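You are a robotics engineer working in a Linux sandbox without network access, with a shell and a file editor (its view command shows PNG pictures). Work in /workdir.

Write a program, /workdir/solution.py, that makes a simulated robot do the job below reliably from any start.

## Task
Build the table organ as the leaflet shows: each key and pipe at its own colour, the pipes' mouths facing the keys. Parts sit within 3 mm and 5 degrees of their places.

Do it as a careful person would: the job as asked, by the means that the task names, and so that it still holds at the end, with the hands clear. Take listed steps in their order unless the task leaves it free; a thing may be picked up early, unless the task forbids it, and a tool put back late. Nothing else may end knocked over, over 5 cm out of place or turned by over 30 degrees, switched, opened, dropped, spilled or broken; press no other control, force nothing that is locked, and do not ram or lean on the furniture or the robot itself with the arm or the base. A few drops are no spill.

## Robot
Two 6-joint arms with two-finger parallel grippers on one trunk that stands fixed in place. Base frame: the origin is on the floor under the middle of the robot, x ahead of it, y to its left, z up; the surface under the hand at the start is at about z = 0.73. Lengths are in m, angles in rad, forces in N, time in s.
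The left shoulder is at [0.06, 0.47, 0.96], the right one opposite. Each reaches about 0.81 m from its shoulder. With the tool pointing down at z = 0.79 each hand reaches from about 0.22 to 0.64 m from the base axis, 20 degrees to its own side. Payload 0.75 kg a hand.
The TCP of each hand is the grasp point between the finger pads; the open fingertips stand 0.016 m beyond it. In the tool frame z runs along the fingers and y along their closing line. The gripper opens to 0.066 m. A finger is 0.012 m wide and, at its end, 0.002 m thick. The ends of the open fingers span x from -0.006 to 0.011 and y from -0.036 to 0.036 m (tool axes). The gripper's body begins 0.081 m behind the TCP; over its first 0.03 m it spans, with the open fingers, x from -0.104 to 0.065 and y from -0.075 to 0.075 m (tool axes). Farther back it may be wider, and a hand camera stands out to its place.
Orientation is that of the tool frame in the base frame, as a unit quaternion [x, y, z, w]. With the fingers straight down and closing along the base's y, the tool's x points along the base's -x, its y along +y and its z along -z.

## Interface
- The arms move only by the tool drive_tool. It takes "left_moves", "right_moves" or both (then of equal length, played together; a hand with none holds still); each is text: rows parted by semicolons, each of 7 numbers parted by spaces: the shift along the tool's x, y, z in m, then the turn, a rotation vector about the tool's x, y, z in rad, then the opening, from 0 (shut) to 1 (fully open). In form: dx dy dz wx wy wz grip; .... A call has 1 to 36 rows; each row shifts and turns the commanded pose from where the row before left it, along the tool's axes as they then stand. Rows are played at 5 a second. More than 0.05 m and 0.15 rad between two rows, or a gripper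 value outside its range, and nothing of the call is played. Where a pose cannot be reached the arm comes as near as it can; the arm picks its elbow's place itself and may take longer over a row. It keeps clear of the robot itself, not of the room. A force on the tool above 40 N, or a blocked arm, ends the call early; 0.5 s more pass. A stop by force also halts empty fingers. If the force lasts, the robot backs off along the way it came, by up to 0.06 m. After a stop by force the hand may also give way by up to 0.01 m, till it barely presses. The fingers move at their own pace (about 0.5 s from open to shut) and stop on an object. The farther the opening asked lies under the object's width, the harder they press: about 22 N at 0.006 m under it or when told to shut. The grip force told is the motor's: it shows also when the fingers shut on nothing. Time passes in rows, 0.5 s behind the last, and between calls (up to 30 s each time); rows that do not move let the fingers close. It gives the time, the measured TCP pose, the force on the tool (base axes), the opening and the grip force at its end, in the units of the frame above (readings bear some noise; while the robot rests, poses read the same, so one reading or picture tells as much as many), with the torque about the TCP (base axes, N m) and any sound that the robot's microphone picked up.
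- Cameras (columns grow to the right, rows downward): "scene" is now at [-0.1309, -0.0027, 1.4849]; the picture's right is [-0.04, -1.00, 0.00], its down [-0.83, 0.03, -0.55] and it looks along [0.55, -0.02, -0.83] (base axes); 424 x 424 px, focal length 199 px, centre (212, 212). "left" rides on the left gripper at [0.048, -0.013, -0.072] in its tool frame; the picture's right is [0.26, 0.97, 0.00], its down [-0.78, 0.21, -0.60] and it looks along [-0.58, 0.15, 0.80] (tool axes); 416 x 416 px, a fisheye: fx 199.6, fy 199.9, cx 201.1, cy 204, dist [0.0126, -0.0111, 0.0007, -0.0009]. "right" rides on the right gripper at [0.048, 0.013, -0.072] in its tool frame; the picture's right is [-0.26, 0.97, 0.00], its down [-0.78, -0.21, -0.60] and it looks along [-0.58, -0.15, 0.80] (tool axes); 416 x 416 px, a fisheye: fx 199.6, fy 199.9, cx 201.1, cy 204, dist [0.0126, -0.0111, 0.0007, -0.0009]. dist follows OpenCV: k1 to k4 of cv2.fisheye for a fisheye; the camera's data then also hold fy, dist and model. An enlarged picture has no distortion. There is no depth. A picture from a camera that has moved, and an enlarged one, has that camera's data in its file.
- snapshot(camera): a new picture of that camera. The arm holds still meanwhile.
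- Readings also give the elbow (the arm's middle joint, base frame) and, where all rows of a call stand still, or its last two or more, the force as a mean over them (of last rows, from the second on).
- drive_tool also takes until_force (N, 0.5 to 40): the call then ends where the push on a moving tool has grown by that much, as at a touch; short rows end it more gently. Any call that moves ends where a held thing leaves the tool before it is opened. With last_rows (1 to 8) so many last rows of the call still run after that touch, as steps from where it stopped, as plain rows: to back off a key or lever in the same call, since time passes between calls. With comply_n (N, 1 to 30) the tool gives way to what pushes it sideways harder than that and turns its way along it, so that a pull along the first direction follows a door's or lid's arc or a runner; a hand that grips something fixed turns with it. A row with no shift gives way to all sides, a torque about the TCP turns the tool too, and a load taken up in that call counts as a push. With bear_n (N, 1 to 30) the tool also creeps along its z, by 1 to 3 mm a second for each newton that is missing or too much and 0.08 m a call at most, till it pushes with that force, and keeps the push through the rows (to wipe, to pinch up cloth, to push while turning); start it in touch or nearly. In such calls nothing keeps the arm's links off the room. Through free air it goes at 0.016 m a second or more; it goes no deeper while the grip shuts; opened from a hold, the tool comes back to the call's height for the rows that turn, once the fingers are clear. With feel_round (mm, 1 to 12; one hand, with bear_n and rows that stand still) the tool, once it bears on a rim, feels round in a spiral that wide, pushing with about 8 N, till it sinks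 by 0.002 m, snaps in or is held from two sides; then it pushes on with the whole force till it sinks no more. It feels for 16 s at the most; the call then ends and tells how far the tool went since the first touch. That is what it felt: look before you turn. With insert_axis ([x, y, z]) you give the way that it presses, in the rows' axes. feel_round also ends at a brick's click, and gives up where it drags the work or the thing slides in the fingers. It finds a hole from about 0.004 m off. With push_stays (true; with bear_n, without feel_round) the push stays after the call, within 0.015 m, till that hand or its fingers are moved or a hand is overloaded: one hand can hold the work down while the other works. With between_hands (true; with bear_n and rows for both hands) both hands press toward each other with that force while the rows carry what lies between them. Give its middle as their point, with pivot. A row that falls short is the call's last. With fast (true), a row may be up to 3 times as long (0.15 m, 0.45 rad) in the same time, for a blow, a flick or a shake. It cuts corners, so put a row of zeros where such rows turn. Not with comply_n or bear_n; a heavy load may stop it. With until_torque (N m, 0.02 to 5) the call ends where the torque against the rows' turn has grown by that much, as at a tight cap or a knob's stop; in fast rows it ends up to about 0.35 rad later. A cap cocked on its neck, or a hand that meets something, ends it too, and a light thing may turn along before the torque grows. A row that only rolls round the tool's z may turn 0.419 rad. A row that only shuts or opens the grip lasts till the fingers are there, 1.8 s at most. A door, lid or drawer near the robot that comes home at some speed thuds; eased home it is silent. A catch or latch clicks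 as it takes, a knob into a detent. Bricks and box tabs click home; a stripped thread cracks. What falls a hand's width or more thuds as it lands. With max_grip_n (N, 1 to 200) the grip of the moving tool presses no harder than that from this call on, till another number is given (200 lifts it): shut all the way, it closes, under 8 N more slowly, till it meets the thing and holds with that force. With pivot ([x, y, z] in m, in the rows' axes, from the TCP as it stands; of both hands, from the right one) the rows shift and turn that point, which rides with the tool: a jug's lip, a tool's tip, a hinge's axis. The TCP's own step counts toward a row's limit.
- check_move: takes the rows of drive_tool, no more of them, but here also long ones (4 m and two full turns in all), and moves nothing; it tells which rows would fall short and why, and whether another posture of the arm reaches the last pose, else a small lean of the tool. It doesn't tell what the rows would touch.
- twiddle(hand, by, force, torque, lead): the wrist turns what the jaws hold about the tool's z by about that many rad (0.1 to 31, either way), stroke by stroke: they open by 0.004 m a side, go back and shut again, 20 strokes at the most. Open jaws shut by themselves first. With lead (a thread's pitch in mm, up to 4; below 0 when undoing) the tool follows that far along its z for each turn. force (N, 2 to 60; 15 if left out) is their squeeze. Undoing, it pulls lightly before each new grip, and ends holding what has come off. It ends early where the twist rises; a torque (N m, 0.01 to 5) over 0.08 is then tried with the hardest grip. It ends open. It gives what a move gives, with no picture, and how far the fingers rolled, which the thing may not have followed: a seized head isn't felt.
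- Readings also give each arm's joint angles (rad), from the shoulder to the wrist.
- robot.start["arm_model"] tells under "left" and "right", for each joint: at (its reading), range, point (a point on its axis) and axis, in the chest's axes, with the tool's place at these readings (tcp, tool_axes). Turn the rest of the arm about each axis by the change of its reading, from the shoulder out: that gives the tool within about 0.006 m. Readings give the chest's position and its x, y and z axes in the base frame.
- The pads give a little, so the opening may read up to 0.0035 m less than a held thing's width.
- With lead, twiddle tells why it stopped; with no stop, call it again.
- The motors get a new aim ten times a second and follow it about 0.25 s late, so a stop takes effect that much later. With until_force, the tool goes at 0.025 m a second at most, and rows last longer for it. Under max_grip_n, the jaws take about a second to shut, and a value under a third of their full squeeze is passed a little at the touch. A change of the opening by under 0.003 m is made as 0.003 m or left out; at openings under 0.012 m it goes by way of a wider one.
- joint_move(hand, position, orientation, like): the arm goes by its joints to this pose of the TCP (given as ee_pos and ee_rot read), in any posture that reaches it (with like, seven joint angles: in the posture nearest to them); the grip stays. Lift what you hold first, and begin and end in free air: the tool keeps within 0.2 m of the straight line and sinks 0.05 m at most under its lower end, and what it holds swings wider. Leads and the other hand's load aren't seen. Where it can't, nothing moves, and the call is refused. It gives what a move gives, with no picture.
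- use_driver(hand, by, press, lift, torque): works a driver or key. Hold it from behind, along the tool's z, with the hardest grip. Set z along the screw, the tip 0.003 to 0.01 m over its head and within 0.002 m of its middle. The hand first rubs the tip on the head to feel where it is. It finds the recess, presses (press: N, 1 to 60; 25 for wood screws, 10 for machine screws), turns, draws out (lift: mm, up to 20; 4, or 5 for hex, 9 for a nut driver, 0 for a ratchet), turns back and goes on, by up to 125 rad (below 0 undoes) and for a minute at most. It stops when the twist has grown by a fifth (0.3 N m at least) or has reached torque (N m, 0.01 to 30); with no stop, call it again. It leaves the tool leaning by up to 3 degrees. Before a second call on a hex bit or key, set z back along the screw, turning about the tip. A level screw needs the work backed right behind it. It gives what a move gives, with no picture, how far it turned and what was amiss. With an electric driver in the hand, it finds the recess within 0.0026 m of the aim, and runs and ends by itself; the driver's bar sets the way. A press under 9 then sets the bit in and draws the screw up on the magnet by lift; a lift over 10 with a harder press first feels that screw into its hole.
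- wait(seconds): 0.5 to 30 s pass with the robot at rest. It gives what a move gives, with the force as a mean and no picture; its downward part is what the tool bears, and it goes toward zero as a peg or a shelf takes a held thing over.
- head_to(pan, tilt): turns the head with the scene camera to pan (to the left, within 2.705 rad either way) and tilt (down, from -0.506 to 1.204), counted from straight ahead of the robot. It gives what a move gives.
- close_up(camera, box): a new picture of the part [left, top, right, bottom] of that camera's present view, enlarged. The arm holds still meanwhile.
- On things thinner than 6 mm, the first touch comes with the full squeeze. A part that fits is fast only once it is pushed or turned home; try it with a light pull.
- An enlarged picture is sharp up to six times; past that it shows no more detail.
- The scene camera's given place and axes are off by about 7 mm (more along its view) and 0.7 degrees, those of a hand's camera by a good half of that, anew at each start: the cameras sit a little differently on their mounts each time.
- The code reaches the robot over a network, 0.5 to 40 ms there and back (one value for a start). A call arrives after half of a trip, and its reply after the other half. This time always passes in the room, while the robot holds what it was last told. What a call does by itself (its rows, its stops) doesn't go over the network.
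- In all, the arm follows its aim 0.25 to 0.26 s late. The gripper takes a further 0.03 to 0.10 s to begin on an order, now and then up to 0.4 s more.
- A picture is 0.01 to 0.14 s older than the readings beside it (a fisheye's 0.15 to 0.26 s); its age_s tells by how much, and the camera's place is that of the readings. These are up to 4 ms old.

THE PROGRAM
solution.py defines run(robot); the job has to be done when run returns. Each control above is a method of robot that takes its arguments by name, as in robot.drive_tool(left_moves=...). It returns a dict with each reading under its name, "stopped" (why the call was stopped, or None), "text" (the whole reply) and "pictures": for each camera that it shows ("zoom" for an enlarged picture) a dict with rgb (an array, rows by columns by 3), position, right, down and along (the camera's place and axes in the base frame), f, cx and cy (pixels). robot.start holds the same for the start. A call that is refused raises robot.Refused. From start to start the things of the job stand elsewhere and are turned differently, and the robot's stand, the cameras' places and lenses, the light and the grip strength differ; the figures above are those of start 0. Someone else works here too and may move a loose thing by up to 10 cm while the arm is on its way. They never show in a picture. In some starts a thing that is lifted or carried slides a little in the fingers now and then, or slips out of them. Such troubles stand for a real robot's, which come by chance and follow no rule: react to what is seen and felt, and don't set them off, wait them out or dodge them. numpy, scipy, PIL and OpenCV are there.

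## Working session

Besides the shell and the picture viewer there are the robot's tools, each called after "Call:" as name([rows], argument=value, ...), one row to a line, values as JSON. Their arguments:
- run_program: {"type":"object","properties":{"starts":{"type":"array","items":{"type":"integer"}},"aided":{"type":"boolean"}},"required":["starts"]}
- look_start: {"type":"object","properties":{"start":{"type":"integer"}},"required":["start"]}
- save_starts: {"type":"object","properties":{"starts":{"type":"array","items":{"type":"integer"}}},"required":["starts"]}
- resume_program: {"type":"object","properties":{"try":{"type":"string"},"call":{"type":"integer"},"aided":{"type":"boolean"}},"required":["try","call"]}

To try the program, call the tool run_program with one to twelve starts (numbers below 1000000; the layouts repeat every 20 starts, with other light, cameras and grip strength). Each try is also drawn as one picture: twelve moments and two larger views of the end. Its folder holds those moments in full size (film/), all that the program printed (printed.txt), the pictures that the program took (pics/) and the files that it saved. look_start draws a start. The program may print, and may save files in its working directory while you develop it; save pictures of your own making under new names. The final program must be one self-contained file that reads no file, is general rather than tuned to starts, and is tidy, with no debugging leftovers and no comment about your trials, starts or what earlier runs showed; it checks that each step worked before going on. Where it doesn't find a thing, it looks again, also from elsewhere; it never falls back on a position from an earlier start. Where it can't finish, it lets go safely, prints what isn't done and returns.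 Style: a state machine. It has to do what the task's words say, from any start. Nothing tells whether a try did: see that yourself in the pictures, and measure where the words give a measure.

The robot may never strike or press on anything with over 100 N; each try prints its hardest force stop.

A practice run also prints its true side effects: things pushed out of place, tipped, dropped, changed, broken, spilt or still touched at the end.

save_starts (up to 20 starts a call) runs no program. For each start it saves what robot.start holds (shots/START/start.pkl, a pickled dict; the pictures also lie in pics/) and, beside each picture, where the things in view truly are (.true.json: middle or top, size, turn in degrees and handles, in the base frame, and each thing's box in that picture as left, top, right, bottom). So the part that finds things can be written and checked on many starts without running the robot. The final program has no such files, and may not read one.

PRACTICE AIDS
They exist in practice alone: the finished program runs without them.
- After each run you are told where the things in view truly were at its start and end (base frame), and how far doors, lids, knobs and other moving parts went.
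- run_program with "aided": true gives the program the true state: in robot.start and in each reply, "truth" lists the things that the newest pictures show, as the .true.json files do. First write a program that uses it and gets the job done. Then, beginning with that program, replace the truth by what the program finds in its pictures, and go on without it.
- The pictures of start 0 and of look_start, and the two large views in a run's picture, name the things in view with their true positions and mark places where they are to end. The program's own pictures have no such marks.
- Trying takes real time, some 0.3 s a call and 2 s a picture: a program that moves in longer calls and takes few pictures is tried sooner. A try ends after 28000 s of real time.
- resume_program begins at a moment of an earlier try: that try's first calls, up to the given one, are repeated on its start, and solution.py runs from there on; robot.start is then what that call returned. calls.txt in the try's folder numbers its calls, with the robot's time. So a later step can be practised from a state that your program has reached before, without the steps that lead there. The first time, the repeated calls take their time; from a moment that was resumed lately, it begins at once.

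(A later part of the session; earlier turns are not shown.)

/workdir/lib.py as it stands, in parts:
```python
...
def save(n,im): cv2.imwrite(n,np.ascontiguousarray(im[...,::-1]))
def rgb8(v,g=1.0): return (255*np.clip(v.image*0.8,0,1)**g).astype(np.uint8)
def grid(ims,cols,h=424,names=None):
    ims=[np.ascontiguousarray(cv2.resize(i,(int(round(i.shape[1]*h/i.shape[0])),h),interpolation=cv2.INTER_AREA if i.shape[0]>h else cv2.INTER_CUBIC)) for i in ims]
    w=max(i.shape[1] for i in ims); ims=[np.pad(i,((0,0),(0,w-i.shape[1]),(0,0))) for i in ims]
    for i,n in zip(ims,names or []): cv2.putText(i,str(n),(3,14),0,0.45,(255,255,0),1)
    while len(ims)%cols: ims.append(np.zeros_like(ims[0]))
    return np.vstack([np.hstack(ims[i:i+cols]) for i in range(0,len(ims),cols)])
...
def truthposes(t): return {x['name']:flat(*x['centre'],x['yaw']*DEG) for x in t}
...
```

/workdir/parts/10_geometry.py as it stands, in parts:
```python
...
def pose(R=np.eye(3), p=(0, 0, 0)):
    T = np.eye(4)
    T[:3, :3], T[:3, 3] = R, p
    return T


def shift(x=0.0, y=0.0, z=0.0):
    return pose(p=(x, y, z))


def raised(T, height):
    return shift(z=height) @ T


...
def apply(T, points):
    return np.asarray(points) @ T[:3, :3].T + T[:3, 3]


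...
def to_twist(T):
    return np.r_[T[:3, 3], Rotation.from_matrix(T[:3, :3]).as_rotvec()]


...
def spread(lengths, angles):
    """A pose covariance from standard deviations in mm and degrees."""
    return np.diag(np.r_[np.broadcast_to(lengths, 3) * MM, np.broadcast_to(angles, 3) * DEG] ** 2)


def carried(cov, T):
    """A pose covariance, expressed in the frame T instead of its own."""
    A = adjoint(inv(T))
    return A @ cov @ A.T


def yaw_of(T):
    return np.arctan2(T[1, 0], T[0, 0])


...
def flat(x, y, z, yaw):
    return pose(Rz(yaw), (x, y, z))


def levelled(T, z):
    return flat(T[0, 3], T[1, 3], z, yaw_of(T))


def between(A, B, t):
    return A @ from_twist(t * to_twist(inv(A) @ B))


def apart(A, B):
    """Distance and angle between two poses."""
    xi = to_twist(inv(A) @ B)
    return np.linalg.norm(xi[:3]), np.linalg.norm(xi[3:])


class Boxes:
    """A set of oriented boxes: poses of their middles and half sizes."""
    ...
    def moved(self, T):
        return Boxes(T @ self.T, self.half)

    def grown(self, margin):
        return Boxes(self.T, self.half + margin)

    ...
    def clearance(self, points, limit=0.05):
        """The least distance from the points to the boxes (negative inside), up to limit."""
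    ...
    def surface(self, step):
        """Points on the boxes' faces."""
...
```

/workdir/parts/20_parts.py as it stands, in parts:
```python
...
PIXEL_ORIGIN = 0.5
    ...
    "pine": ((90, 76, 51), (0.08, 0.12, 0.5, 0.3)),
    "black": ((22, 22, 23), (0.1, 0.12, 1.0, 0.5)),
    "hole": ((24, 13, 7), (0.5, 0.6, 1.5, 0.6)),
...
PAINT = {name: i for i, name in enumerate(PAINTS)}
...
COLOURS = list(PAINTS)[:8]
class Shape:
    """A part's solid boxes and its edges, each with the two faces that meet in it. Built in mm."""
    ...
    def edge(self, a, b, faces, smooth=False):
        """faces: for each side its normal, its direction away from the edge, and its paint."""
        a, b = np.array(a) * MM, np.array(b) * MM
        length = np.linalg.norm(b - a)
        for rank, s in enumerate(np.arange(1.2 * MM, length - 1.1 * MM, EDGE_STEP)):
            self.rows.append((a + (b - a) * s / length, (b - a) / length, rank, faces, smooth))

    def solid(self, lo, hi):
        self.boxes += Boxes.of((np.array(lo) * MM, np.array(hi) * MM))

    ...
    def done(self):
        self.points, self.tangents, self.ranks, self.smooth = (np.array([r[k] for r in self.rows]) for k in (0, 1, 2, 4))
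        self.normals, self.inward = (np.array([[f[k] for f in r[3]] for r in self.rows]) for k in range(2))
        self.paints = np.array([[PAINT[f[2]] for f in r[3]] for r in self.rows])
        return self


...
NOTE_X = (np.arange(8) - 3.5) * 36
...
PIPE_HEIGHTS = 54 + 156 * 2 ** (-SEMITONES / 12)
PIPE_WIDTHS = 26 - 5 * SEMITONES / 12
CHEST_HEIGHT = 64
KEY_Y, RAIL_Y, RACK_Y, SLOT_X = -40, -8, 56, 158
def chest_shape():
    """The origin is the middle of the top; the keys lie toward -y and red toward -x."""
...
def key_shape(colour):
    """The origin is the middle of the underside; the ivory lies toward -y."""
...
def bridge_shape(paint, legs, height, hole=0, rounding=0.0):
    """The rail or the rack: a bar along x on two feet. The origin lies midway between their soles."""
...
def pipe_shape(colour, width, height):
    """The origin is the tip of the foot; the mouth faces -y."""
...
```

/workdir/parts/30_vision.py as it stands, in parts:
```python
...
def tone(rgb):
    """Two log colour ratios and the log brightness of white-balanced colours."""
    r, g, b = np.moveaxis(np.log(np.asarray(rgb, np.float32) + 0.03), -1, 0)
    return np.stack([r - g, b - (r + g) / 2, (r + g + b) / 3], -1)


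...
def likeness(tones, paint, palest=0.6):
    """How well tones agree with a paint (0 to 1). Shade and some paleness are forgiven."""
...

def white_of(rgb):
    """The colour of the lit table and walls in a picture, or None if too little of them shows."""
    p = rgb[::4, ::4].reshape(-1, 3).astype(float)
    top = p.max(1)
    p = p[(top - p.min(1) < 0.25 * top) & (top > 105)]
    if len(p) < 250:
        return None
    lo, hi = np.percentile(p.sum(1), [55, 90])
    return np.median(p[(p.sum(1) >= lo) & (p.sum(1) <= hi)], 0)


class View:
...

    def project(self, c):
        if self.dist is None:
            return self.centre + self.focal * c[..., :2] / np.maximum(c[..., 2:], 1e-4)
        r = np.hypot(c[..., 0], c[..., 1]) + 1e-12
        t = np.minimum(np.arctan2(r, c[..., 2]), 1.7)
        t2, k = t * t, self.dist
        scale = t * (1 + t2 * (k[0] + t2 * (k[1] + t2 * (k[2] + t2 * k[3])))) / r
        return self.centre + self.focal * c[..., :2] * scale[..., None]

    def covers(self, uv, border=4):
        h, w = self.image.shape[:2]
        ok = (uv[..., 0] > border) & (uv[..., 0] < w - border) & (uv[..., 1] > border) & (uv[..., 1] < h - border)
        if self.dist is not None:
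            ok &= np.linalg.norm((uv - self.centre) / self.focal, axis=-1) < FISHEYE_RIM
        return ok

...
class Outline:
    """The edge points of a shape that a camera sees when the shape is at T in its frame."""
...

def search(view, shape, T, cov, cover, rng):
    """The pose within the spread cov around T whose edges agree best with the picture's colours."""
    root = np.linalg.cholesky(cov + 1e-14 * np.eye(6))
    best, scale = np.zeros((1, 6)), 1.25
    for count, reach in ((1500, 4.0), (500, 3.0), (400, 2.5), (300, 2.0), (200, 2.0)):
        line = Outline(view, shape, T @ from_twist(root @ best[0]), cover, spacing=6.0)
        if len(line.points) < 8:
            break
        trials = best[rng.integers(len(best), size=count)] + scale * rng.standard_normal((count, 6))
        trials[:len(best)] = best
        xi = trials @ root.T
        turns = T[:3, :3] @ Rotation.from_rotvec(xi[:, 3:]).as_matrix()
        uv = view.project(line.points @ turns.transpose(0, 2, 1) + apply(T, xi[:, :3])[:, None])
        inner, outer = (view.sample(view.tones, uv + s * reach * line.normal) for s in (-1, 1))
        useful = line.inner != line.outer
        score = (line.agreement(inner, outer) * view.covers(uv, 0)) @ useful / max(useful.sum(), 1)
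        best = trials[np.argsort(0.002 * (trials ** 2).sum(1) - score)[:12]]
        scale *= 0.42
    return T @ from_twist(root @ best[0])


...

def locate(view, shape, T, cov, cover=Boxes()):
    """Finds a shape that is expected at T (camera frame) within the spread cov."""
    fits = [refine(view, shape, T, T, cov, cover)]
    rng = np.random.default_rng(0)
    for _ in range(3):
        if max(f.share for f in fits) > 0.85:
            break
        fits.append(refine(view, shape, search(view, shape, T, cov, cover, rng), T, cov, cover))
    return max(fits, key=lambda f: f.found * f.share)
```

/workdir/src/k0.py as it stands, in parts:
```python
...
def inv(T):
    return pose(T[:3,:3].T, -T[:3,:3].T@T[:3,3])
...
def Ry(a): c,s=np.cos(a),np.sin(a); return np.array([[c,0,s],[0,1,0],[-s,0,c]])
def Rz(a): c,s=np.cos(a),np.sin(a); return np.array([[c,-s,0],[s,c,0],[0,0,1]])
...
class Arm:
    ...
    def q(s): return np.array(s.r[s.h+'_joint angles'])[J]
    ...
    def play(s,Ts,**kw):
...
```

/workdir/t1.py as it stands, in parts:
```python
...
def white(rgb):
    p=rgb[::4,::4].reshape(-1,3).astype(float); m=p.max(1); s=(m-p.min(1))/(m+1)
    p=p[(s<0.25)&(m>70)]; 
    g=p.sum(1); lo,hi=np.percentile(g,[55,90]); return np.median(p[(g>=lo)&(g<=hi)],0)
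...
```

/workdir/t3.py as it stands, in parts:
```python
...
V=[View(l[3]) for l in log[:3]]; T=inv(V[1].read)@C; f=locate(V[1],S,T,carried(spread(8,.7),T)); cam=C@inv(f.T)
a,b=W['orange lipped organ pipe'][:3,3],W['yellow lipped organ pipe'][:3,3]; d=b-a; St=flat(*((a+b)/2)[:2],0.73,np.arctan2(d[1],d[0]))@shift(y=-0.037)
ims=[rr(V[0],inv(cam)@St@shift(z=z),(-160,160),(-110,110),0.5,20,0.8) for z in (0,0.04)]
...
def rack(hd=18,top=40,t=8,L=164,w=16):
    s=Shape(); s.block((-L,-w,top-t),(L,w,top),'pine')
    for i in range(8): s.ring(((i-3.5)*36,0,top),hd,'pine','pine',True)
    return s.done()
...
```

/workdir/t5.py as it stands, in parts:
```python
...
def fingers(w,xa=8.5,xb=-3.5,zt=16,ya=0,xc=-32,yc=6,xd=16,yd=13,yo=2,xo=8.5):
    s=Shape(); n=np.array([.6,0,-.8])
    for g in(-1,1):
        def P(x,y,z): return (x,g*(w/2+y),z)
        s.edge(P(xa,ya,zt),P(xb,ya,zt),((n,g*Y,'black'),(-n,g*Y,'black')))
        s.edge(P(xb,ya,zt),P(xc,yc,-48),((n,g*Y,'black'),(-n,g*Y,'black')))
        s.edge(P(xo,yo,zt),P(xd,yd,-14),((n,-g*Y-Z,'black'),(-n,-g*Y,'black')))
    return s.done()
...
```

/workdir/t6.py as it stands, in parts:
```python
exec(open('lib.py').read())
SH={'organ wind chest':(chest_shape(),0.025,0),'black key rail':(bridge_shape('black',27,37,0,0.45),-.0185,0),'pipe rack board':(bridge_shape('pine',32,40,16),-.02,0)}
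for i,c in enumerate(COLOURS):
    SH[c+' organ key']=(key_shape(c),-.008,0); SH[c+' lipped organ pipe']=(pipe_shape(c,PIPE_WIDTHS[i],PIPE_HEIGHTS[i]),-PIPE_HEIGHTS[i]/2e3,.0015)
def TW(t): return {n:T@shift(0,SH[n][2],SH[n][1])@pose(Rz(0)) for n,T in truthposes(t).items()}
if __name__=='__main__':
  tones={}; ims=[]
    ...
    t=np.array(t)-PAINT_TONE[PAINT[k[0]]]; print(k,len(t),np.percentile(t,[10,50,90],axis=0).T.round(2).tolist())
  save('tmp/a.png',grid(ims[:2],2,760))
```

```bash
cd /workdir && cat > parts/15_build.py <<'E'
# ---------------------------------------------------------------- the robot's build

TABLE = 0.73
SIDES = {"left": -1.0, "right": 1.0}
JOINTS = [0, 1, 3, 4, 5, 6]
LOWEST = np.array([-2.9, -1.7, 0.5, -2.96, -1.74, -2.96])
HIGHEST = np.array([2.9, 1.17, 2.8, 2.96, 2.1, 2.96])
UPPER_ARM, FOREARM, HAND = np.array([0.06, 0, 0.3]), 0.3, 0.2
DOWN = np.diag([-1.0, 1.0, -1.0])
FULL_OPENING = 66 * MM
FINGERTIP = np.array([3.8, 0, 16]) * MM
CAMERA_MOUNTS = {
    "left": pose(Rotation.from_rotvec([-0.5437, -0.4184, 1.2642]).as_matrix(), np.array([48.3, -12.8, -72.5]) * MM),
    "right": pose(Rotation.from_rotvec([-0.4476, -0.5823, 1.7596]).as_matrix(), np.array([48.3, 12.8, -72.5]) * MM),
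}
HAND_BODY = Boxes.of(*MM * np.array([
    [(-21, -75, -107), (21, 75, -81)], [(21, -32, -108), (65, 32, -81)], [(42, -22, -81), (58, 22, -73)],
    [(-50, -38, -145), (25, 38, -107)], [(-122, -25, -145), (-50, 25, -99)], [(-28, -38, -232), (28, 38, -145)]]))
HAND_POINTS = HAND_BODY.surface(0.024)
LIMB_RADIUS = 0.042


def shoulder_of(side):
    return np.array([0.06, -0.47 * SIDES[side], 0.96])


def chain(side, q):
    """The elbow, the wrist and the tool's pose at the joint angles q."""
    s = SIDES[side]
    base = Rz(s * q[0])
    forearm = base @ Ry(q[1] + q[2])
    elbow = shoulder_of(side) + base @ Ry(q[1]) @ UPPER_ARM
    wrist = elbow + FOREARM * forearm[:, 2]
    R = forearm @ Rz(s * q[3]) @ Ry(q[4]) @ Rz(s * q[5])
    return elbow, wrist, pose(R, wrist + HAND * R[:, 2])


def tool_at(side, q):
    return chain(side, q)[2]


def postures(side, T):
    """Joint angles for the tool pose T with the elbow up, for both ways to turn the wrist."""
    s, upper = SIDES[side], np.linalg.norm(UPPER_ARM)
    w = T[:3, 3] - HAND * T[:3, 2] - shoulder_of(side)
    span = np.sqrt(w @ w)
    if not 0.05 < span < upper + FOREARM:
        return []
    heading, slope = np.arctan2(w[1], w[0]), np.arccos(w[2] / span)
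    lift = slope - np.arccos((upper ** 2 + span ** 2 - FOREARM ** 2) / (2 * upper * span))
    lift -= np.arctan2(UPPER_ARM[0], UPPER_ARM[2])
    reach = slope + np.arccos((FOREARM ** 2 + span ** 2 - upper ** 2) / (2 * FOREARM * span))
    M = (Rz(heading) @ Ry(reach)).T @ T[:3, :3]
    bend = np.arccos(min(max(M[2, 2], -1), 1))
    return [np.array([s * heading, lift, reach - lift, s * np.arctan2(g * M[1, 2], g * M[0, 2]), g * bend,
                      s * np.arctan2(g * M[2, 1], -g * M[2, 0])]) for g in (1, -1)]


def finger_section(depth):
    """A finger's extent in x and, from its tip's inner face, in y, at a depth behind the tip (mm)."""
    return max(-1.5 - 0.38 * depth, -30), 9 + 0.22 * depth + 9 * (depth > 50), 0.09 * depth, min(2.8 + 0.41 * depth, 27)


FINGER_DEPTHS = np.array([0, 4, 8, 13, 18, 24, 31, 40, 50, 60, 72, 84, 97])


def finger_points(opening):
    """Points on the surface of both fingers, in the tool frame."""
    return np.vstack([(FINGER_SURFACE + Y * opening / 2) * (1, side, 1) for side in (-1, 1)])


def finger_boxes(opening):
    ends = FINGER_SLICES + Y * opening / 2
    return Boxes.of(*ends, *ends * (1, -1, 1))


def finger_model():
    points, slices = [], []
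    for near, far in zip(FINGER_DEPTHS, FINGER_DEPTHS[1:]):
        x0, x1, y0, y1 = finger_section(near)
        points += [(x, y, 16 - near) for x in (x0, (x0 + x1) / 2, x1) for y in (y0, y1)]
        x0, x1, y0, y1 = finger_section((near + far) / 2)
        slices.append([(x0, y0, 16 - far), (x1, y1, 16 - near)])
    return np.array(points) * MM, np.array(slices) * MM


FINGER_SURFACE, FINGER_SLICES = finger_model()
E
cat > parts/25_things.py <<'E'
def grasps_on(spots, axis, width, approach, tilts):
    """Tool poses that put the fingertips at the spots (mm) and close along the axis."""
    found = []
    for spot in spots:
        for tilt in tilts:
            z = Rotation.from_rotvec(axis * tilt * DEG).apply(approach)
            for y in (axis, -axis):
                R = np.column_stack([np.cross(y, z), y, z])
                found.append(Grasp(pose(R, np.array(spot) * MM - R @ FINGERTIP), width * MM))
    return found


class Grasp:
    """A tool pose in a part's frame, and the part's width between the fingers."""

    def __init__(self, T, width):
        self.T, self.width = T, width


class Thing:
    """Something on the table. T is its pose in the base frame, or None while that isn't known."""

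    def __init__(self, name, shape):
        self.name, self.shape, self.T = name, shape, None

    def boxes(self):
        return Boxes() if self.T is None else self.shape.boxes.moved(self.T)


class Part(Thing):
    """A thing that has a place (home, in the chest's frame) which it enters straight down over depth."""

    def __init__(self, name, shape, home, depth, grasps):
        super().__init__(name, shape)
        self.home, self.depth, self.grasps = shift(*np.array(home) * MM), depth * MM, grasps


def make_key(i):
    tilts = (0, -12, 12, -24, 24, -34, 34, -44, 44)
    grasps = grasps_on([(0, y, 5.5) for y in (-30, -12, 10, 30)], X, 20, -Z, tilts)
    return Part(COLOURS[i] + " key", key_shape(COLOURS[i]), (NOTE_X[i], KEY_Y, 0), 14, grasps)


def make_bridge(name, paint, legs, height, y, **finish):
    tilts = (0, -15, 15, -30, 30, -42, 42, -52, 52)
    grasps = grasps_on([(x, 0, height - 7) for x in (0, -36, 36, -72, 72)], Y, 32, -Z, tilts)
    return Part(name, bridge_shape(paint, legs, height, **finish), (0, y, -10), 10, grasps)


def make_pipe(i):
    width, height = PIPE_WIDTHS[i], PIPE_HEIGHTS[i]
    tilts = (0, -20, 20, -35, 35, -50, 50, -65, 65, -80, 80)
    spots = [(0, 0, height - d) for d in (15, 35, 60)]
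    grasps = grasps_on(spots, X, width, -Z, tilts) + grasps_on(spots, Y, width, -Z, tilts)
    return Part(COLOURS[i] + " pipe", pipe_shape(COLOURS[i], width, height), (NOTE_X[i], RACK_Y, -10), 40, grasps)
E
cat > f1.py <<'E'
exec(open('lib.py').read())
keys=[make_key(i) for i in range(8)]; pipes=[make_pipe(i) for i in range(8)]
rail=make_bridge('rail','black',27,37,RAIL_Y,rounding=.45); rack=make_bridge('rack','pine',32,40,RACK_Y,hole=16)
chest=Thing('chest',chest_shape()); ss=Shape(); ss.solid((-112,-60,0),(112,60,40)); stand=Thing('stand',ss)
FLOOR=Boxes.of(((-1,-2,0),(2,2,TABLE)))
def load(s):
    t={}
    for f in glob.glob(f'shots/{s}/pics/*.true.json'):
        d=json.load(open(f)); d=d if isinstance(d,list) else d.get('things',d)
        for x in d: t[x['name']]=x
    W=truthposes(t.values()); chest.T=levelled(W['organ wind chest'],.794); rail.T=levelled(W['black key rail'],.73); rack.T=levelled(W['pipe rack board'],.73)
    for i,c in enumerate(COLOURS): keys[i].T=levelled(W[c+' organ key'],.73) if c+' organ key' in W else None
    a,b=W['orange lipped organ pipe'][:3,3],W['yellow lipped organ pipe'][:3,3]; d=b-a; stand.T=flat(*((a+b)/2)[:2],0.73,np.arctan2(d[1],d[0]))@shift(y=-0.0355)
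    for c,(x,y) in dict(orange=(-87,37),green=(-29,37),red=(29,37),yellow=(87,37),purple=(-87,-37),teal=(-29,-37),pink=(29,-37),blue=(87,-37)).items():
        n=c+' lipped organ pipe'; pipes[COLOURS.index(c)].T=flat(*apply(stand.T,[x*MM,y*MM,.006]),yaw_of(W[n]) if n in W else yaw_of(stand.T))
def ok(side,T): return [q for q in postures(side,T) if (q>LOWEST).all() and (q<HIGHEST).all() and abs(q[4])>0.25]
def options(part,P,obs,gap,lift,fm=1*MM):
    out=set()
    for k,g in enumerate(part.grasps):
        T=P@g.T; sides=[s for s in SIDES if ok(s,T) and ok(s,raised(T,lift))]
        if not sides: continue
        if obs.clearance(apply(T,finger_points(g.width+gap)),.01)<fm or obs.clearance(apply(T,HAND_POINTS),.02)<.008: continue
        out|={(s,k) for s in sides}
    return out
ORDER=keys+[rail,rack]+pipes
if __name__=='__main__':
  for s in range(20):
    load(s); row=[]
    for p in ORDER:
        if p.T is None: row.append('?'); continue
        obs=sum((t.boxes() for t in ORDER+[chest,stand] if t is not p),FLOOR)
        A=options(p,p.T,obs,14*MM,.05); H=chest.T@p.home; B=options(p,H,obs,5*MM,p.depth+.015)
        row.append(('p' if not A else '')+('X' if not B else '') or ('.' if A&B else 'h' if any(a[0]!=b[0] for a in A for b in B) else 'r')); p.T=H
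    print('%2d'%s,chest.T[:2,3].round(2),'%4d'%(yaw_of(chest.T)/DEG),''.join(row[:8]),''.join(row[8:10]),''.join(row[10:]),'stand',stand.T[:2,3].round(2),int(yaw_of(stand.T)/DEG))
E
time python f1.py
```

```text
 0 [ 0.5  -0.03]   87 ......hh .. h....... stand [0.41 0.3 ] -88
 1 [ 0.45 -0.05]  -89 .h...... .. ...h.hhh stand [0.47 0.32] -61
 2 [0.48 0.02]  -92 hh...... .. ...h..hh stand [0.51 0.36] -72
 3 [0.49 0.01]  -91 hh...... .h ..hhh.hh stand [0.43 0.36] -82
 4 [ 0.49 -0.01]  -87 h....... .. .rhh.hhh stand [0.55 0.34] -96
 5 [ 0.49 -0.05]  -90 ........ .. ...hh.hh stand [0.42 0.26] -95
 6 [0.48 0.02]  -92 hh...... .. ...hhhhh stand [0.36 0.34] -116
 7 [ 0.51 -0.03]  -90 h....... .. ..hh.hhh stand [0.53 0.3 ] -100
 8 [ 0.44 -0.06]  -93 ........ .. ..hhh.hh stand [0.4 0.3] -88
 9 [ 0.62 -0.06]    8 ...XXXXX .h h.XrXXXX stand [0.5  0.22] -81
10 [ 0.54 -0.15]  -93 h....... .. .h.hh.hh stand [0.55 0.2 ] -119
11 [0.55 0.06]  -92 hhhh.... .. ..Xr.hhh stand [0.45 0.39] -113
12 [ 0.53 -0.04]  -89 hhh..... .. ..hhhhhh stand [0.56 0.33] -73
13 [ 0.46 -0.06]  -90 ........ .p ..hhhhhh stand [0.54 0.29] -63
14 [0.55 0.  ]  156 XX...... .. hhh..... stand [0.36 0.32] -77
15 [0.47 0.02]  -90 hh...... .p ......hh stand [0.56 0.36] -75
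16 [0.48 0.01]  -83 h....... .. .....hhh stand [0.45 0.37] -81
17 [ 0.44 -0.1 ]  -88 ........ .. ..hhh.h. stand [0.32 0.27] -72
18 [ 0.53 -0.02] -177 XXX..... .. hhhh.... stand [0.5  0.23] -65
19 [0.48 0.02]  -88 hhh..... .. ...h..hh stand [0.47 0.35] -82
real	0m18.029s
user	0m17.611s
sys	0m0.159s
```

```bash
cd /workdir && cat > t3.py <<'E'
exec(open('f1.py').read().split("if __name__")[0])
for st in (0,1,8,14):
    log,t0,t1=pickle.load(open(f'runs/008_start{st}/log.pkl','rb')); S=pickle.load(open(f'shots/{st}/start.pkl','rb'))
    for cam in ('scene','right','left'):
        ws=[white_of(S['pictures'][cam]['rgb'])]+[white_of(l[3]['rgb']) for l in log if l[1]==cam]
        print(st,cam,ws[0],[None if w is None else int(100*w[1]/ws[0][1]) for w in ws[1:]])
F=pickle.load(open('tmp/fits7.pkl','rb'))
for h in('left','right'): print([None if (w:=white_of(f[2]['rgb'])) is None else int(w[1]) for f in F if f[0]==h])
out=[]
for s in range(20):
    load(s); f=lambda a,b:int(1e3*a.boxes().clearance(b.boxes().surface(.005),.3))
    out.append('%d:%d,%d,%d'%(s,f(chest,rack),f(rail,rack),f(chest,stand)))
print('chest-rack, rail-rack, chest-stand',' '.join(out))
E
python t3.py
```

```text
0 scene [203. 187. 171.] [103, 102, 107]
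0 right [216. 202. 188.] [107, 108, 103, 102]
0 left [209. 198. 188.] [107, 101]
1 scene [186. 183. 175.] [99, 96, 105]
1 right [183. 187. 182.] [96, 108, 98, 100]
1 left [191. 188. 178.] [107, 112]
8 scene [169. 164. 163.] [97, 94, 102]
8 right [162. 162. 159.] [104, 112, 103, 92]
8 left [179. 177. 174.] [106, 99]
14 scene [217. 214. 204.] [92, 95, 101]
14 right [202. 201. 194.] [102, 111, 112, 87]
14 left [184. 188. 185.] [113, 105]
[203, 185, 182, 181, 187, 187, 183, 178, 198, 189, 195, 172, 180, 195, 187, 165, 190, 183, 181, 204, 189, 183]
[213, 193, 188, 191, 188, 210, 184, 196, 195, 205, 205, 191, 188, 199, 211, 195, 184, 195, 194, 197, 204, 192]
chest-rack, rail-rack, chest-stand 0:34,44,35 1:61,23,71 2:20,34,36 3:26,45,51 4:51,22,61 5:18,49,21 6:29,36,38 7:70,27,28 8:36,25,70 9:17,38,103 10:30,44,44 11:39,50,34 12:42,18,65 13:25,21,40 14:40,31,72 15:20,36,50 16:41,29,68 17:39,26,81 18:25,46,32 19:77,14,38
```

```bash
cd /workdir && cat > parts/00_head.py <<'E'
"""Builds the table organ in the leaflet's order: keys, key rail, pipe rack, tall pipes, short pipes.

The head camera finds the parts. The hand cameras measure each part against the fingers and against
the chest, so that the soft arms are steered by what is seen. The job runs as a state machine.
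"""
import itertools

import cv2
import numpy as np
from scipy.optimize import least_squares
from scipy.spatial.transform import Rotation
E
cat > parts/40_arm.py <<'E'
# ---------------------------------------------------------------- moving an arm

READING_STEP = 2 * np.pi / 4096
BACKLASH = np.array([1.3, 1.2, 2.0, 4.5, 2.2, 3.5]) * 1e-3
FRICTION = np.array([2.5, 3.0, 3.0, 4.0, 4.0, 4.0]) * 1e-3
FRICTION_PER_LOAD = np.array([0, 1.2, 1.2, 0, 0, 0]) * 1e-3
SAG_PER_LOAD = np.array([0, 2.0, 2.0, 0, 0, 0]) * 1e-3
LONGEST_MOVE = np.array([0.7, 0.7, 0.7, 1.0, 0.9, 1.8])
SWEEP = np.array([0.65, 0.65, 0.5, 0.22, 0.25, 0.13])


class Trouble(Exception):
    """A step didn't work."""


def allowed(q, margin=0.0):
    return bool((q > LOWEST - margin).all() and (q < HIGHEST + margin).all())


def gravity_load(side, q):
    """Rough torques (N m) that the arm's weight puts on its joints."""
    shoulder, (elbow, wrist, T) = shoulder_of(side), chain(side, q)
    across, forearm = Rz(SIDES[side] * q[0]) @ Y, (wrist - elbow) / FOREARM
    roll = SIDES[side] * forearm
    pitch = Rotation.from_rotvec(q[3] * roll).apply(across)
    joints = ((shoulder, Z), (shoulder, across), (elbow, across), (wrist, roll), (wrist, pitch), (wrist, SIDES[side] * T[:3, 2]))
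    weights = ((1, 10, (shoulder + elbow) / 2), (2, 8, (elbow + wrist) / 2), (5, 9, apply(T, (-0.02, 0, -0.12))))
    return np.array([sum(w * np.cross(axis, Z) @ (centre - point) for last, w, centre in weights if j <= last)
                     for j, (point, axis) in enumerate(joints)])


def limb_box(a, b):
    return Boxes([pose(Rotation.align_vectors([b - a], [Z])[0].as_matrix(), (a + b) / 2)],
                 [(0.85 * LIMB_RADIUS, 0.85 * LIMB_RADIUS, np.linalg.norm(b - a) / 2)])


def arm_boxes(side, q, opening):
    elbow, wrist, T = chain(side, q)
    return (HAND_BODY + finger_boxes(opening)).moved(T) + limb_box(shoulder_of(side), elbow) + limb_box(elbow, wrist)


def arm_room(side, q, points, obstacles, limit):
    """The clearance of the arm's limbs and of points that ride with its tool."""
    elbow, wrist, T = chain(side, q)
    bones = np.linspace(elbow, wrist, 11)
    return min(obstacles.clearance(apply(T, points), limit), obstacles.clearance(bones, limit + LIMB_RADIUS) - LIMB_RADIUS)


class Arm:
    """One arm. Its joint angles q are the readings plus the calibrated offsets and the gears' play."""

    def __init__(self, robot, side):
        self.robot, self.side = robot, side
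        self.mount = CAMERA_MOUNTS[side]
        self.offset, self.play, self.trim = np.zeros(6), np.zeros(6), np.zeros((2, 6))
        self.read = self.command = np.array(robot.start[side + "_joint angles"])[JOINTS] + READING_STEP / 2
        self.opening = self.width = robot.start[side + "_gripper_width"]
        self.way = np.zeros(6)
        self.part = self.grasp = None

    @property
    def q(self):
        return self.read + self.offset + self.play

    @property
    def T(self):
        return tool_at(self.side, self.q)

    def boxes(self):
        return arm_boxes(self.side, self.q, self.width)

    def points(self):
        """Points of the hand and of what it holds, in the tool frame."""
        load = [apply(inv(self.grasp), self.part.surface)] if self.part else []
        return np.vstack([HAND_POINTS, finger_points(self.width)] + load)

    def note(self, reply):
        read = np.array(reply[self.side + "_joint angles"])[JOINTS] + READING_STEP / 2
        self.play = np.clip(self.play - (read - self.read), -BACKLASH, BACKLASH)
        self.read, self.width = read, reply[self.side + "_gripper_width"]
        if self.part:
            self.part.T = self.T @ inv(self.grasp)
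        return reply["stopped"]

    def solve(self, T, like=None):
        """The joint angles for T that are nearest to like, or to the present ones."""
        like = self.q if like is None else like
        found = [q for q in postures(self.side, T) if np.abs(q - like).max() < 1.2 and allowed(q, 0.075) or
                 np.abs(q - like).max() < 1.2 and allowed(q + 0.15 * np.eye(6)[2], 0.075)]
        if not found:
            raise Trouble(f"the {self.side} arm can't reach there")
        return min(found, key=lambda q: np.abs(q - like).sum())

    def aim(self, q, way):
        """The command that brings the joints to rest at q when each arrives in its direction way."""
        load = gravity_load(self.side, q)
        lead = way * (BACKLASH + FRICTION + FRICTION_PER_LOAD * np.abs(load)) - SAG_PER_LOAD * load
        command = q - self.offset + lead + self.trim[(way > 0).astype(int), range(6)]
        command[2] = max(command[2], 0.25)
        return np.clip(command, LOWEST - 0.09 - np.eye(6)[2], HIGHEST + (0.09, 0.05, 0.09, 0.09, 0.09, 0.09))

    def step(self, q, way=None):
        """One move by the joints. What a joint misses by is learnt for its next move in that direction."""
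        before, guided = self.q, way is not None
        way = way if guided else np.where(q > before, 1.0, -1.0)
        command = self.aim(q, way)
        T = tool_at(self.side, command)
        try:
            reply = self.robot.joint_move(hand=self.side, position=T[:3, 3].tolist(), like=np.insert(command, 2, 0).tolist(),
                                          orientation=Rotation.from_matrix(T[:3, :3]).as_quat().tolist())
        except self.robot.Refused as refusal:
            if np.abs(q - before).max() < 0.15:
                raise Trouble(f"a move of the {self.side} arm was refused: {refusal}")
            self.step((before + q) / 2)
            return self.step(q)
        self.command, self.way = command, way
        stopped = self.note(reply)
        miss = q - self.q
        if stopped or np.abs(miss).max() > 0.06:
            raise Trouble(f"the {self.side} arm was stopped: {stopped or 'it fell short'}")
        learn = np.flatnonzero(way * (self.q - before) > (-1e-3 if guided else 3e-3))
        self.trim[(way[learn] > 0).astype(int), learn] += miss[learn]
        self.trim = np.clip(self.trim, -0.02, 0.02)

    def follow(self, path):
        for q in path:
            start = self.q
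            count = max(1, int(np.ceil(np.abs((q - start) / LONGEST_MOVE).max())))
            for k in range(1, count + 1):
                self.step(start + (q - start) * k / count)

    def way_along(self, T, direction):
        """The direction in which each joint turns when the tool goes on from T in a direction."""
        q = self.solve(T)
        return np.where(q > self.solve(shift(*-0.005 * direction) @ T, q), 1.0, -1.0)

    def approach(self, T, direction, way):
        """Comes to T with every joint arriving in its direction way, which makes small corrections exact."""
        q = self.solve(T)
        behind = way * (q - self.q)
        if (behind < np.where(way == self.way, -0.4e-3, 2e-3)).any():
            self.step(self.solve(shift(*-0.004 * direction) @ T, q) - 4e-3 * way)
        self.step(q, way)

    def drive(self, commands, **options):
        """Plays rows through the given joint commands. Returns why the call was stopped, if it was."""
        poses = [tool_at(self.side, c) for c in [self.command] + commands]
        grip = min(self.opening / FULL_OPENING, 1)
        rows = [" ".join(f"{v:.6f}" for v in (*to_twist(inv(A) @ B), grip)) for A, B in zip(poses, poses[1:])]
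        stopped = self.note(self.robot.drive_tool(**{self.side + "_moves": "; ".join(rows)}, **options))
        self.command = self.read if stopped else commands[-1]
        return stopped

    def glide(self, goal, pace=0.012, way=None, **options):
        """A straight move of the tool to goal, by at most pace a row."""
        start, q = self.T, self.q
        distance, angle = apart(start, goal)
        count = int(np.clip(np.ceil(max(distance / pace, angle / 0.08)), 1, 34))
        path = [q] + [q := self.solve(between(start, goal, k / count), q) for k in range(1, count + 1)]
        ways = [np.where(b > a, 1.0, -1.0) if way is None else way for a, b in zip(path, path[1:])]
        self.way = ways[-1]
        return self.drive([self.aim(q, w) for q, w in zip(path, ways[:1] + ways)], **options)

    def grip(self, opening):
        self.opening = min(opening, FULL_OPENING)
        self.drive([self.command] * 2)
E
python - <<'E'
s=open('/workdir/parts/30_vision.py').read()
a=s.index('def white_of'); b=s.index('    def project(self, c):')
s=s[:a]+'''def paint_table():
    """For each colour, in steps of 1/32 of white, the paint that it is most like, or -1."""
    tones = tone(np.moveaxis(np.indices((40, 40, 40)), 0, -1) / 32 + 1 / 64)
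    scores = np.array([likeness(tones, p, palest=0.85) for p in range(PAINT["hole"])])
    return np.where(scores.max(0) > 0.15, scores.argmax(0), -1).astype(np.int8)


PAINT_TABLE = paint_table()


def white_of(rgb):
    """The colour of the lit table and walls in a picture."""
    p = np.asarray(rgb)[::3, ::3].reshape(-1, 3).astype(float)
    top = p.max(1)
    p = p[(top - p.min(1) < 0.25 * top) & (top > 0.5 * np.percentile(top, 95))]
    lo, hi = np.percentile(p.sum(1), [55, 90])
    return np.median(p[(p.sum(1) >= lo) & (p.sum(1) <= hi)], 0)


class View:
    """A white-balanced picture with its lens, and the camera's pose T with its spread cov."""

    def __init__(self, picture, white):
        self.image = cv2.GaussianBlur((np.asarray(picture["rgb"]) / white).astype(np.float32), (0, 0), 0.6)
        self.tones = tone(self.image)
        self.labels = PAINT_TABLE[tuple(np.moveaxis(np.minimum(self.image * 32, 39).astype(int), -1, 0))]
        self.focal = np.array([picture["f"], picture.get("fy", picture["f"])], float)
        self.centre = np.array([picture["cx"], picture["cy"]], float) - PIXEL_ORIGIN
        self.dist = picture.get("dist")
        axes = np.array([picture["right"], picture["down"], picture["along"]]).T
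        self.T = self.read = pose(Rotation.from_matrix(axes).as_matrix(), picture["position"])
        self.cov = spread(8, 0.7)

'''+s[b:]
s=s.replace('''    def covers(self, uv, border=4):''','''    def on_level(self, uv, z):
        """Where the rays of pixels meet the level z."""
        ray = (np.asarray(uv) - self.centre) / self.focal
        if self.dist is not None:
            angle = np.minimum(np.linalg.norm(ray, axis=-1, keepdims=True) + 1e-9, 1.4)
            ray = ray * np.tan(angle) / angle
        ray = ray @ self.T[:3, :2].T + self.T[:3, 2]
        return self.T[:3, 3] + ray * (z - self.T[2, 3]) / np.minimum(ray[..., 2:], -0.02)

    def blobs(self, paint, least=12):
        """The pixels of each patch of a paint."""
        mask = cv2.morphologyEx((self.labels == PAINT[paint]).astype(np.uint8), cv2.MORPH_OPEN, np.ones((3, 3)))
        _, index, stats, _ = cv2.connectedComponentsWithStats(mask)
        return [np.argwhere(index[y:y + h, x:x + w] == k)[:, ::-1] + (x, y)
                for k, (x, y, w, h, area) in enumerate(stats) if k and area >= least]

    def covers(self, uv, border=4):''')
s=s.replace('''def search(view''','''def rough_score(view, shape, T):
    """How much of a shape's outline at T has the right paint just inside it and another outside."""
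    line = Outline(view, shape, T, Boxes(), spacing=4.0)
    if len(line.points) < 8:
        return 0.0
    limit = np.array(view.labels.shape[::-1]) - 1
    inner, outer = (view.labels[tuple(np.clip(line.uv + s * line.normal, 0, limit).round().astype(int).T[::-1])] for s in (-3, 5))
    return np.mean((inner == line.inner) * np.where((outer != line.inner) | (line.outer == line.inner), 1.0, 0.4))


def search(view''')
s=s.replace('''def locate(view, shape, T, cov, cover=Boxes()):''','''def locate(view, shape, T, cov, cover, tries=2):''').replace("for _ in range(3):\n        if max(f.share for f in fits) > 0.85:","for _ in range(tries):\n        if max(f.share for f in fits) > 0.8:")
open('/workdir/parts/30_vision.py','w').write(s)

s=open('/workdir/parts/20_parts.py').read()
s=s.replace('''    "black":''','''    "oak": ((68, 53, 37), (0.07, 0.1, 0.35, 0.2)),
    "grey": ((85, 85, 85), (0.06, 0.1, 0.4, 0.12)),
    "black":''')
s+='''

def finger_outline(opening):
    """The fingers' straight edges that their own camera sees, in the tool frame."""
    s, facing = Shape(), np.array([0.6, 0, -0.8])
    for side in (-1, 1):
        tip, corner, root, outer, flank = (
            np.array([(8.75, 0, 16.2), (-0.95, 0, 16.2), (-24.13, 6.47, -48), (8.6, 2.85, 16.2), (14.94, 15.19, -14)])
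            + Y * opening / MM / 2) * (1, side, 1)
        for a, b, inward in ((tip, corner, side * Y), (corner, root, side * Y), (outer, flank, -side * Y - Z)):
            s.edge(a, b, ((facing, inward, "black"), (-facing, inward, "black")))
    return s.done()
'''
open('/workdir/parts/20_parts.py','w').write(s)

s=open('/workdir/parts/25_things.py').read()
a=s.index('class Thing:')
s=s[:a]+'''class Rest:
    """A way to rest, and the patch of paint (at mark, in mm) by which the thing is then found."""

    def __init__(self, R, height, paint, mark, axis=None, length=0):
        self.T, self.paint, self.mark = pose(R, Z * height * MM), paint, np.array(mark) * MM
        self.axis, self.length = axis, length * MM


class Thing:
    """Something on the table. T is its pose in the base frame, or None while that isn't known."""

    def __init__(self, name, shape, rests=()):
        self.name, self.shape, self.rests, self.T = name, shape, rests, None
        self.surface = shape.boxes.surface(0.015)

    def boxes(self):
        return Boxes() if self.T is None else self.shape.boxes.moved(self.T)


class Part(Thing):
    """A thing with a place (home, in the chest's frame), which it enters straight down over depth."""

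    def __init__(self, kind, name, shape, rests, home, depth, grasps):
        super().__init__(name, shape, rests)
        self.kind, self.depth, self.grasps = kind, depth * MM, grasps
        self.homes = [flat(*np.array(home) * MM, yaw) for yaw in ((0, np.pi) if kind == "bridge" else (0,))]
        self.seat = None


def make_chest():
    return Thing("chest", chest_shape(), [Rest(np.eye(3), CHEST_HEIGHT, "teak", (0, 0, -8), X, 360)])


def make_stand():
    s = Shape()
    s.solid((-112, -60, 0), (112, 60, 40))
    return Thing("pipe stand", s)


def make_key(i):
    colour, tilts = COLOURS[i], (0, -12, 12, -24, 24, -34, 34, -44, 44)
    grasps = grasps_on([(0, y, 5.5) for y in (-30, -12, 10, 30)], X, 20, -Z, tilts)
    rests = [Rest(np.eye(3), 0, colour, (0, y, 11), Y, length) for y, length in ((17, 55), (8, 80))]
    return Part("key", colour + " key", key_shape(colour), rests, (NOTE_X[i], KEY_Y, 0), 14, grasps)


def make_bridge(name, paint, legs, height, y, **finish):
    tilts = (0, -15, 15, -30, 30, -42, 42, -52, 52)
    grasps = grasps_on([(x, 0, height - 7) for x in (0, -36, 36, -72, 72)], Y, 32, -Z, tilts)
    rests = [Rest(np.eye(3), 0, paint, (0, 0, height - 2), X, 328)]
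    return Part("bridge", name, bridge_shape(paint, legs, height, **finish), rests, (0, y, -10), 10, grasps)


def make_pipe(i):
    colour, width, height = COLOURS[i], PIPE_WIDTHS[i], PIPE_HEIGHTS[i]
    tilts = (0, -20, 20, -35, 35, -50, 50, -65, 65, -80, 80)
    spots = [(0, 0, height - d) for d in (15, 35, 60)]
    grasps = grasps_on(spots, X, width, -Z, tilts) + grasps_on(spots, Y, width, -Z, tilts)
    rests = [Rest(np.eye(3), 6, colour, (0, -width / 2, height - 11), None, width)]
    return Part("pipe", colour + " pipe", pipe_shape(colour, width, height), rests, (NOTE_X[i], RACK_Y, -10), 40, grasps)


def make_parts():
    """All parts, in the leaflet's order."""
    rail = make_bridge("key rail", "black", 27, 37, RAIL_Y, rounding=0.45)
    rack = make_bridge("pipe rack", "pine", 32, 40, RACK_Y, hole=15.8)
    return [make_key(i) for i in range(8)] + [rail, rack] + [make_pipe(i) for i in range(8)]
'''
open('/workdir/parts/25_things.py','w').write(s)
E
cat > parts/50_scene.py <<'E'
# ---------------------------------------------------------------- what is where

HEAD_TILT = 0.9
FIXTURES = Boxes.of(((-1, -2, 0), (2, 2, TABLE)), ((-0.2, -0.07, 0), (-0.06, 0.07, 1.38)), ((-0.22, -0.12, 1.38), (-0.03, 0.12, 1.6)),
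                    ((-0.02, 0.39, 0), (0.13, 0.55, 0.96)), ((-0.02, -0.55, 0), (0.13, -0.39, 0.96)))
ON_TABLE = spread((4, 4, 0.5), (0.3, 0.3, 3))
ROUGHLY = spread((8, 8, 0.5), (0.3, 0.3, 8))


def guesses(view, thing):
    """Resting poses that put the thing's paint on a patch of that paint in the picture, the likeliest first."""
    found = []
    for rest in thing.rests:
        mark = apply(rest.T, rest.mark)
        for pixels in view.blobs(rest.paint):
            points = view.on_level(pixels[::1 + len(pixels) // 600], TABLE + mark[2])[:, :2]
            middle, (sizes, axes) = points.mean(0), np.linalg.eigh(np.cov(points.T))
            if not 0.5 < np.sqrt(12 * sizes[1]) / rest.length < 1.6 or np.linalg.norm(middle) > 1.1:
                continue
            if rest.axis is None:
                toward = view.T[:2, 3] - middle
                yaws = np.arctan2(toward[0], -toward[1]) + np.arange(-60, 61, 15) * DEG
            else:
                axis = rest.T[:3, :3] @ rest.axis
                yaws = np.arctan2(axes[1, 1], axes[0, 1]) - np.arctan2(axis[1], axis[0]) + np.array([0, np.pi])
            poses = [flat(*middle, TABLE, yaw) @ shift(*-mark[:2]) @ rest.T for yaw in yaws]
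            found += sorted(((rough_score(view, thing.shape, inv(view.T) @ T), T) for T in poses), key=lambda g: -g[0])[:2]
    return [T for score, T in sorted(found, key=lambda g: -g[0]) if score > 0.12]


class Scene:
    """The robot's picture of the table, and the cameras that keep it true."""

    def __init__(self, robot):
        self.robot = robot
        self.arms = [Arm(robot, side) for side in SIDES]
        self.chest, self.stand, self.parts = make_chest(), make_stand(), make_parts()
        self.clutter = Boxes()
        self.white = {name: white_of(picture["rgb"]) for name, picture in robot.start["pictures"].items()}
        self.head, self.head_error = None, np.eye(4)

    def other(self, arm):
        return self.arms[arm is self.arms[0]]

    def solids(self, *but):
        """The boxes of all known things and of both arms."""
        return sum((t.boxes() for t in [self.chest, self.stand] + self.parts + self.arms if t not in but), Boxes())

    def obstacles(self, *but):
        return FIXTURES + self.clutter + self.solids(*but)

    def put(self, thing, T):
        """Records a pose. What is seated on the chest goes with it."""
        thing.T = T
        for part in self.parts:
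            if part.seat is not None and thing is self.chest:
                part.T = T @ part.seat

    def hand_view(self, arm):
        view = View(self.robot.snapshot(camera=arm.side)["pictures"][arm.side], self.white[arm.side])
        view.T, view.cov = arm.T @ arm.mount, spread(2.5, 0.6)
        return view

    def head_picture(self, box):
        return self.robot.close_up(camera="scene", box=[int(v) for v in box])["pictures"]["zoom"]

    def from_head(self, picture):
        view = View(picture, self.white["scene"])
        view.T, view.cov = view.read @ self.head_error, spread(1.5, 0.15)
        return view

    def head_view(self, points):
        """An enlarged picture of the head camera that shows the points."""
        uv = self.head.project(apply(inv(self.head.read @ self.head_error), points))
        size = int(np.clip(np.ptp(uv, axis=0).max() + 10, 70, 300))
        corner = np.clip((uv.min(0) + uv.max(0) - size) / 2, 0, self.head.image.shape[0] - size).astype(int)
        return self.from_head(self.head_picture([*corner, *corner + size]))

    def overview(self):
        """The whole table in three enlarged pictures side by side."""
        size = min(int(0.64 * self.head.focal[0]), self.head.image.shape[1] // 3)
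        left, top = np.round(self.head.centre - (1.5 * size, 0.48 * size))
        tiles = [self.head_picture([left + k * size, top, left + (k + 1) * size, top + size]) for k in range(3)]
        return self.from_head({**tiles[0], "rgb": np.hstack([tile["rgb"] for tile in tiles])})

    def measure(self, view, thing, cov, T=None, least=0.5, tries=2):
        """Fits a thing that is expected at T (else where it was last seen). The fit's pose is in the base frame."""
        seen_at = inv(view.T) @ (thing.T if T is None else T)
        cover = self.solids(thing).moved(inv(view.T))
        fit = locate(view, thing.shape, seen_at, cov + carried(view.cov, seen_at), cover, tries)
        fit.T = view.T @ fit.T
        return fit if fit.share >= least and fit.found >= 20 else None

    def find(self, view, thing):
        """Searches a whole picture for a thing that rests on the table."""
        best = None
        for T in guesses(view, thing)[:4]:
            fit = self.measure(view, thing, carried(ROUGHLY, pose(T[:3, :3])), T)
            if fit and (best is None or fit.share > best.share):
                best = fit
            if best and best.share > 0.75:
                break
        return best

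    def place_stand(self):
        """The stand lies under the pipes."""
        feet = np.array([p.T[:2, 3] for p in self.parts if p.kind == "pipe" and p.T is not None], np.float32)
        if len(feet) > 3:
            middle, size, angle = cv2.minAreaRect(feet / MM)
            self.stand.T = flat(*np.array(middle) * MM, TABLE, angle * DEG + (size[1] > size[0]) * np.pi / 2)

    def mark_clutter(self, view):
        """Whatever else shows at the back of the table (the leaflet, say) counts as a tall obstacle."""
        light = view.tones[..., 2]
        marked = cv2.morphologyEx(light, cv2.MORPH_BLACKHAT, np.ones((7, 7))) > 0.16
        marked = (marked | (np.abs(view.tones[..., 0]) > 0.25)).astype(np.uint8)
        known = self.solids().grown(0.012).moved(inv(view.T))
        for T, half in zip(known.T, known.half):
            corners = apply(T, np.array(list(itertools.product((-1, 1), repeat=3))) * half)
            if corners[:, 2].min() > 0.05:
                cv2.fillConvexPoly(marked, cv2.convexHull(view.project(corners).astype(np.int32)), 0)
        feet = view.on_level(np.argwhere(marked)[:, ::-1], TABLE)
        feet = feet[(feet[:, 0] > 0.5) & (feet[:, 0] < 0.85) & (np.abs(feet[:, 1]) < 0.6)]
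        self.clutter = Boxes()
        for y in np.arange(-0.6, 0.6, 0.03):
            xs = np.sort(feet[(feet[:, 1] >= y) & (feet[:, 1] < y + 0.03), 0])
            if len(xs) > 12:
                self.clutter += Boxes.of(*[((xs[4] + back, y, TABLE), (xs[4] + 0.15, y + 0.03, TABLE + top))
                                           for back, top in ((0, 0.08), (0.015, 0.16), (0.03, 0.26))])
E
cat > t7.py <<'E'
exec(open('lib.py').read())
class FR:
    def __init__(s,st): s.start=st
def TW(t):
    o={}
    for n,T in truthposes(t).items():
        w=n.split()
        if 'chest' in n: o['chest']=levelled(T,.794)
        elif 'rail' in n: o['key rail']=levelled(T,.73)
        elif 'rack' in n: o['pipe rack']=levelled(T,.73)
        elif w[-1]=='key': o[w[0]+' key']=levelled(T,.73)
        else: o[w[0]+' pipe']=levelled(T,.736)@shift(y=.0015)
    return o
def mosaic(pics):
    f=pics[0]['f']; x0=max(p['cx'] for p in pics); y0=max(p['cy'] for p in pics); W=int(x0-min(p['cx'] for p in pics))+424; H=int(y0-min(p['cy'] for p in pics))+424
    im=np.zeros((H,W,3),np.uint8)
    for p in pics:
        M=np.array([[1,0,x0-p['cx']],[0,1,y0-p['cy']]],float); a=cv2.warpAffine(p['rgb'],M,(W,H)); m=cv2.warpAffine(np.ones((424,424),np.float32),M,(W,H))>.99; im[m]=a[m]
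    return {**pics[0],'rgb':im,'cx':x0,'cy':y0}
if __name__=='__main__':
  ims=[]
  for st in (0,1,3,8,9,10,14,18):
    log,t0,t1=pickle.load(open(f'runs/008_start{st}/log.pkl','rb')); W=TW(t0)
    sc=Scene(FR(pickle.load(open(f'shots/{st}/start.pkl','rb'))))
    for a in sc.arms: a.read=[q for q in postures(a.side,pose(DOWN,[.25,-.62*SIDES[a.side],1.12]))][0]
    t=time.time(); v=View(mosaic([l[3] for l in log[:3]]),sc.white['scene']); f=sc.find(v,sc.chest); C=W['chest']
    v.T=C@inv(f.T)@v.T; v.cov=spread(1.5,.15); sc.chest.T=C; out=['ch%.2f'%f.share]
    for p in sc.parts[:10]+sc.parts[:9:-1]:
        f=sc.find(v,p)
        if f is None: out.append('NO '+p.name); continue
        p.T=f.T; 
        if p.name in W:
            d,a=apart(f.T,W[p.name]); a=min(a,abs(a-np.pi)) if p.kind=='bridge' else a
            if d>.006 or a>5*DEG or f.share<.62: out.append('%s %.2f %.0fmm %.0fdeg'%(p.name,f.share,d*1e3,a/DEG))
    sc.place_stand(); sc.mark_clutter(v); print(st,'%.1fs'%(time.time()-t),out)
    im=rgb8(v,.8).copy()
    for T,h in zip(sc.clutter.T[::3],sc.clutter.half[::3]):
        u=v.project(apply(inv(v.T)@T,[[-h[0],-h[1],-h[2]],[-h[0],h[1],-h[2]]])).astype(int); cv2.line(im,tuple(u[0]),tuple(u[1]),(255,0,255),2)
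    if st in(1,8,9,18): ims.append(im)
  save('tmp/a.png',grid(ims,2,330))
E
python t7.py
```

```text
/workdir/parts/30_vision.py:18: RuntimeWarning: invalid value encountered in divide
  strength = np.clip((u * u0 + v * v0) / (u0 * u0 + v0 * v0), palest, 1)
Traceback (most recent call last):
  File "/workdir/t7.py", line 27, in <module>
    v.T=C@inv(f.T)@v.T; v.cov=spread(1.5,.15); sc.chest.T=C; out=['ch%.2f'%f.share]
              ^^^
AttributeError: 'NoneType' object has no attribute 'T'
```

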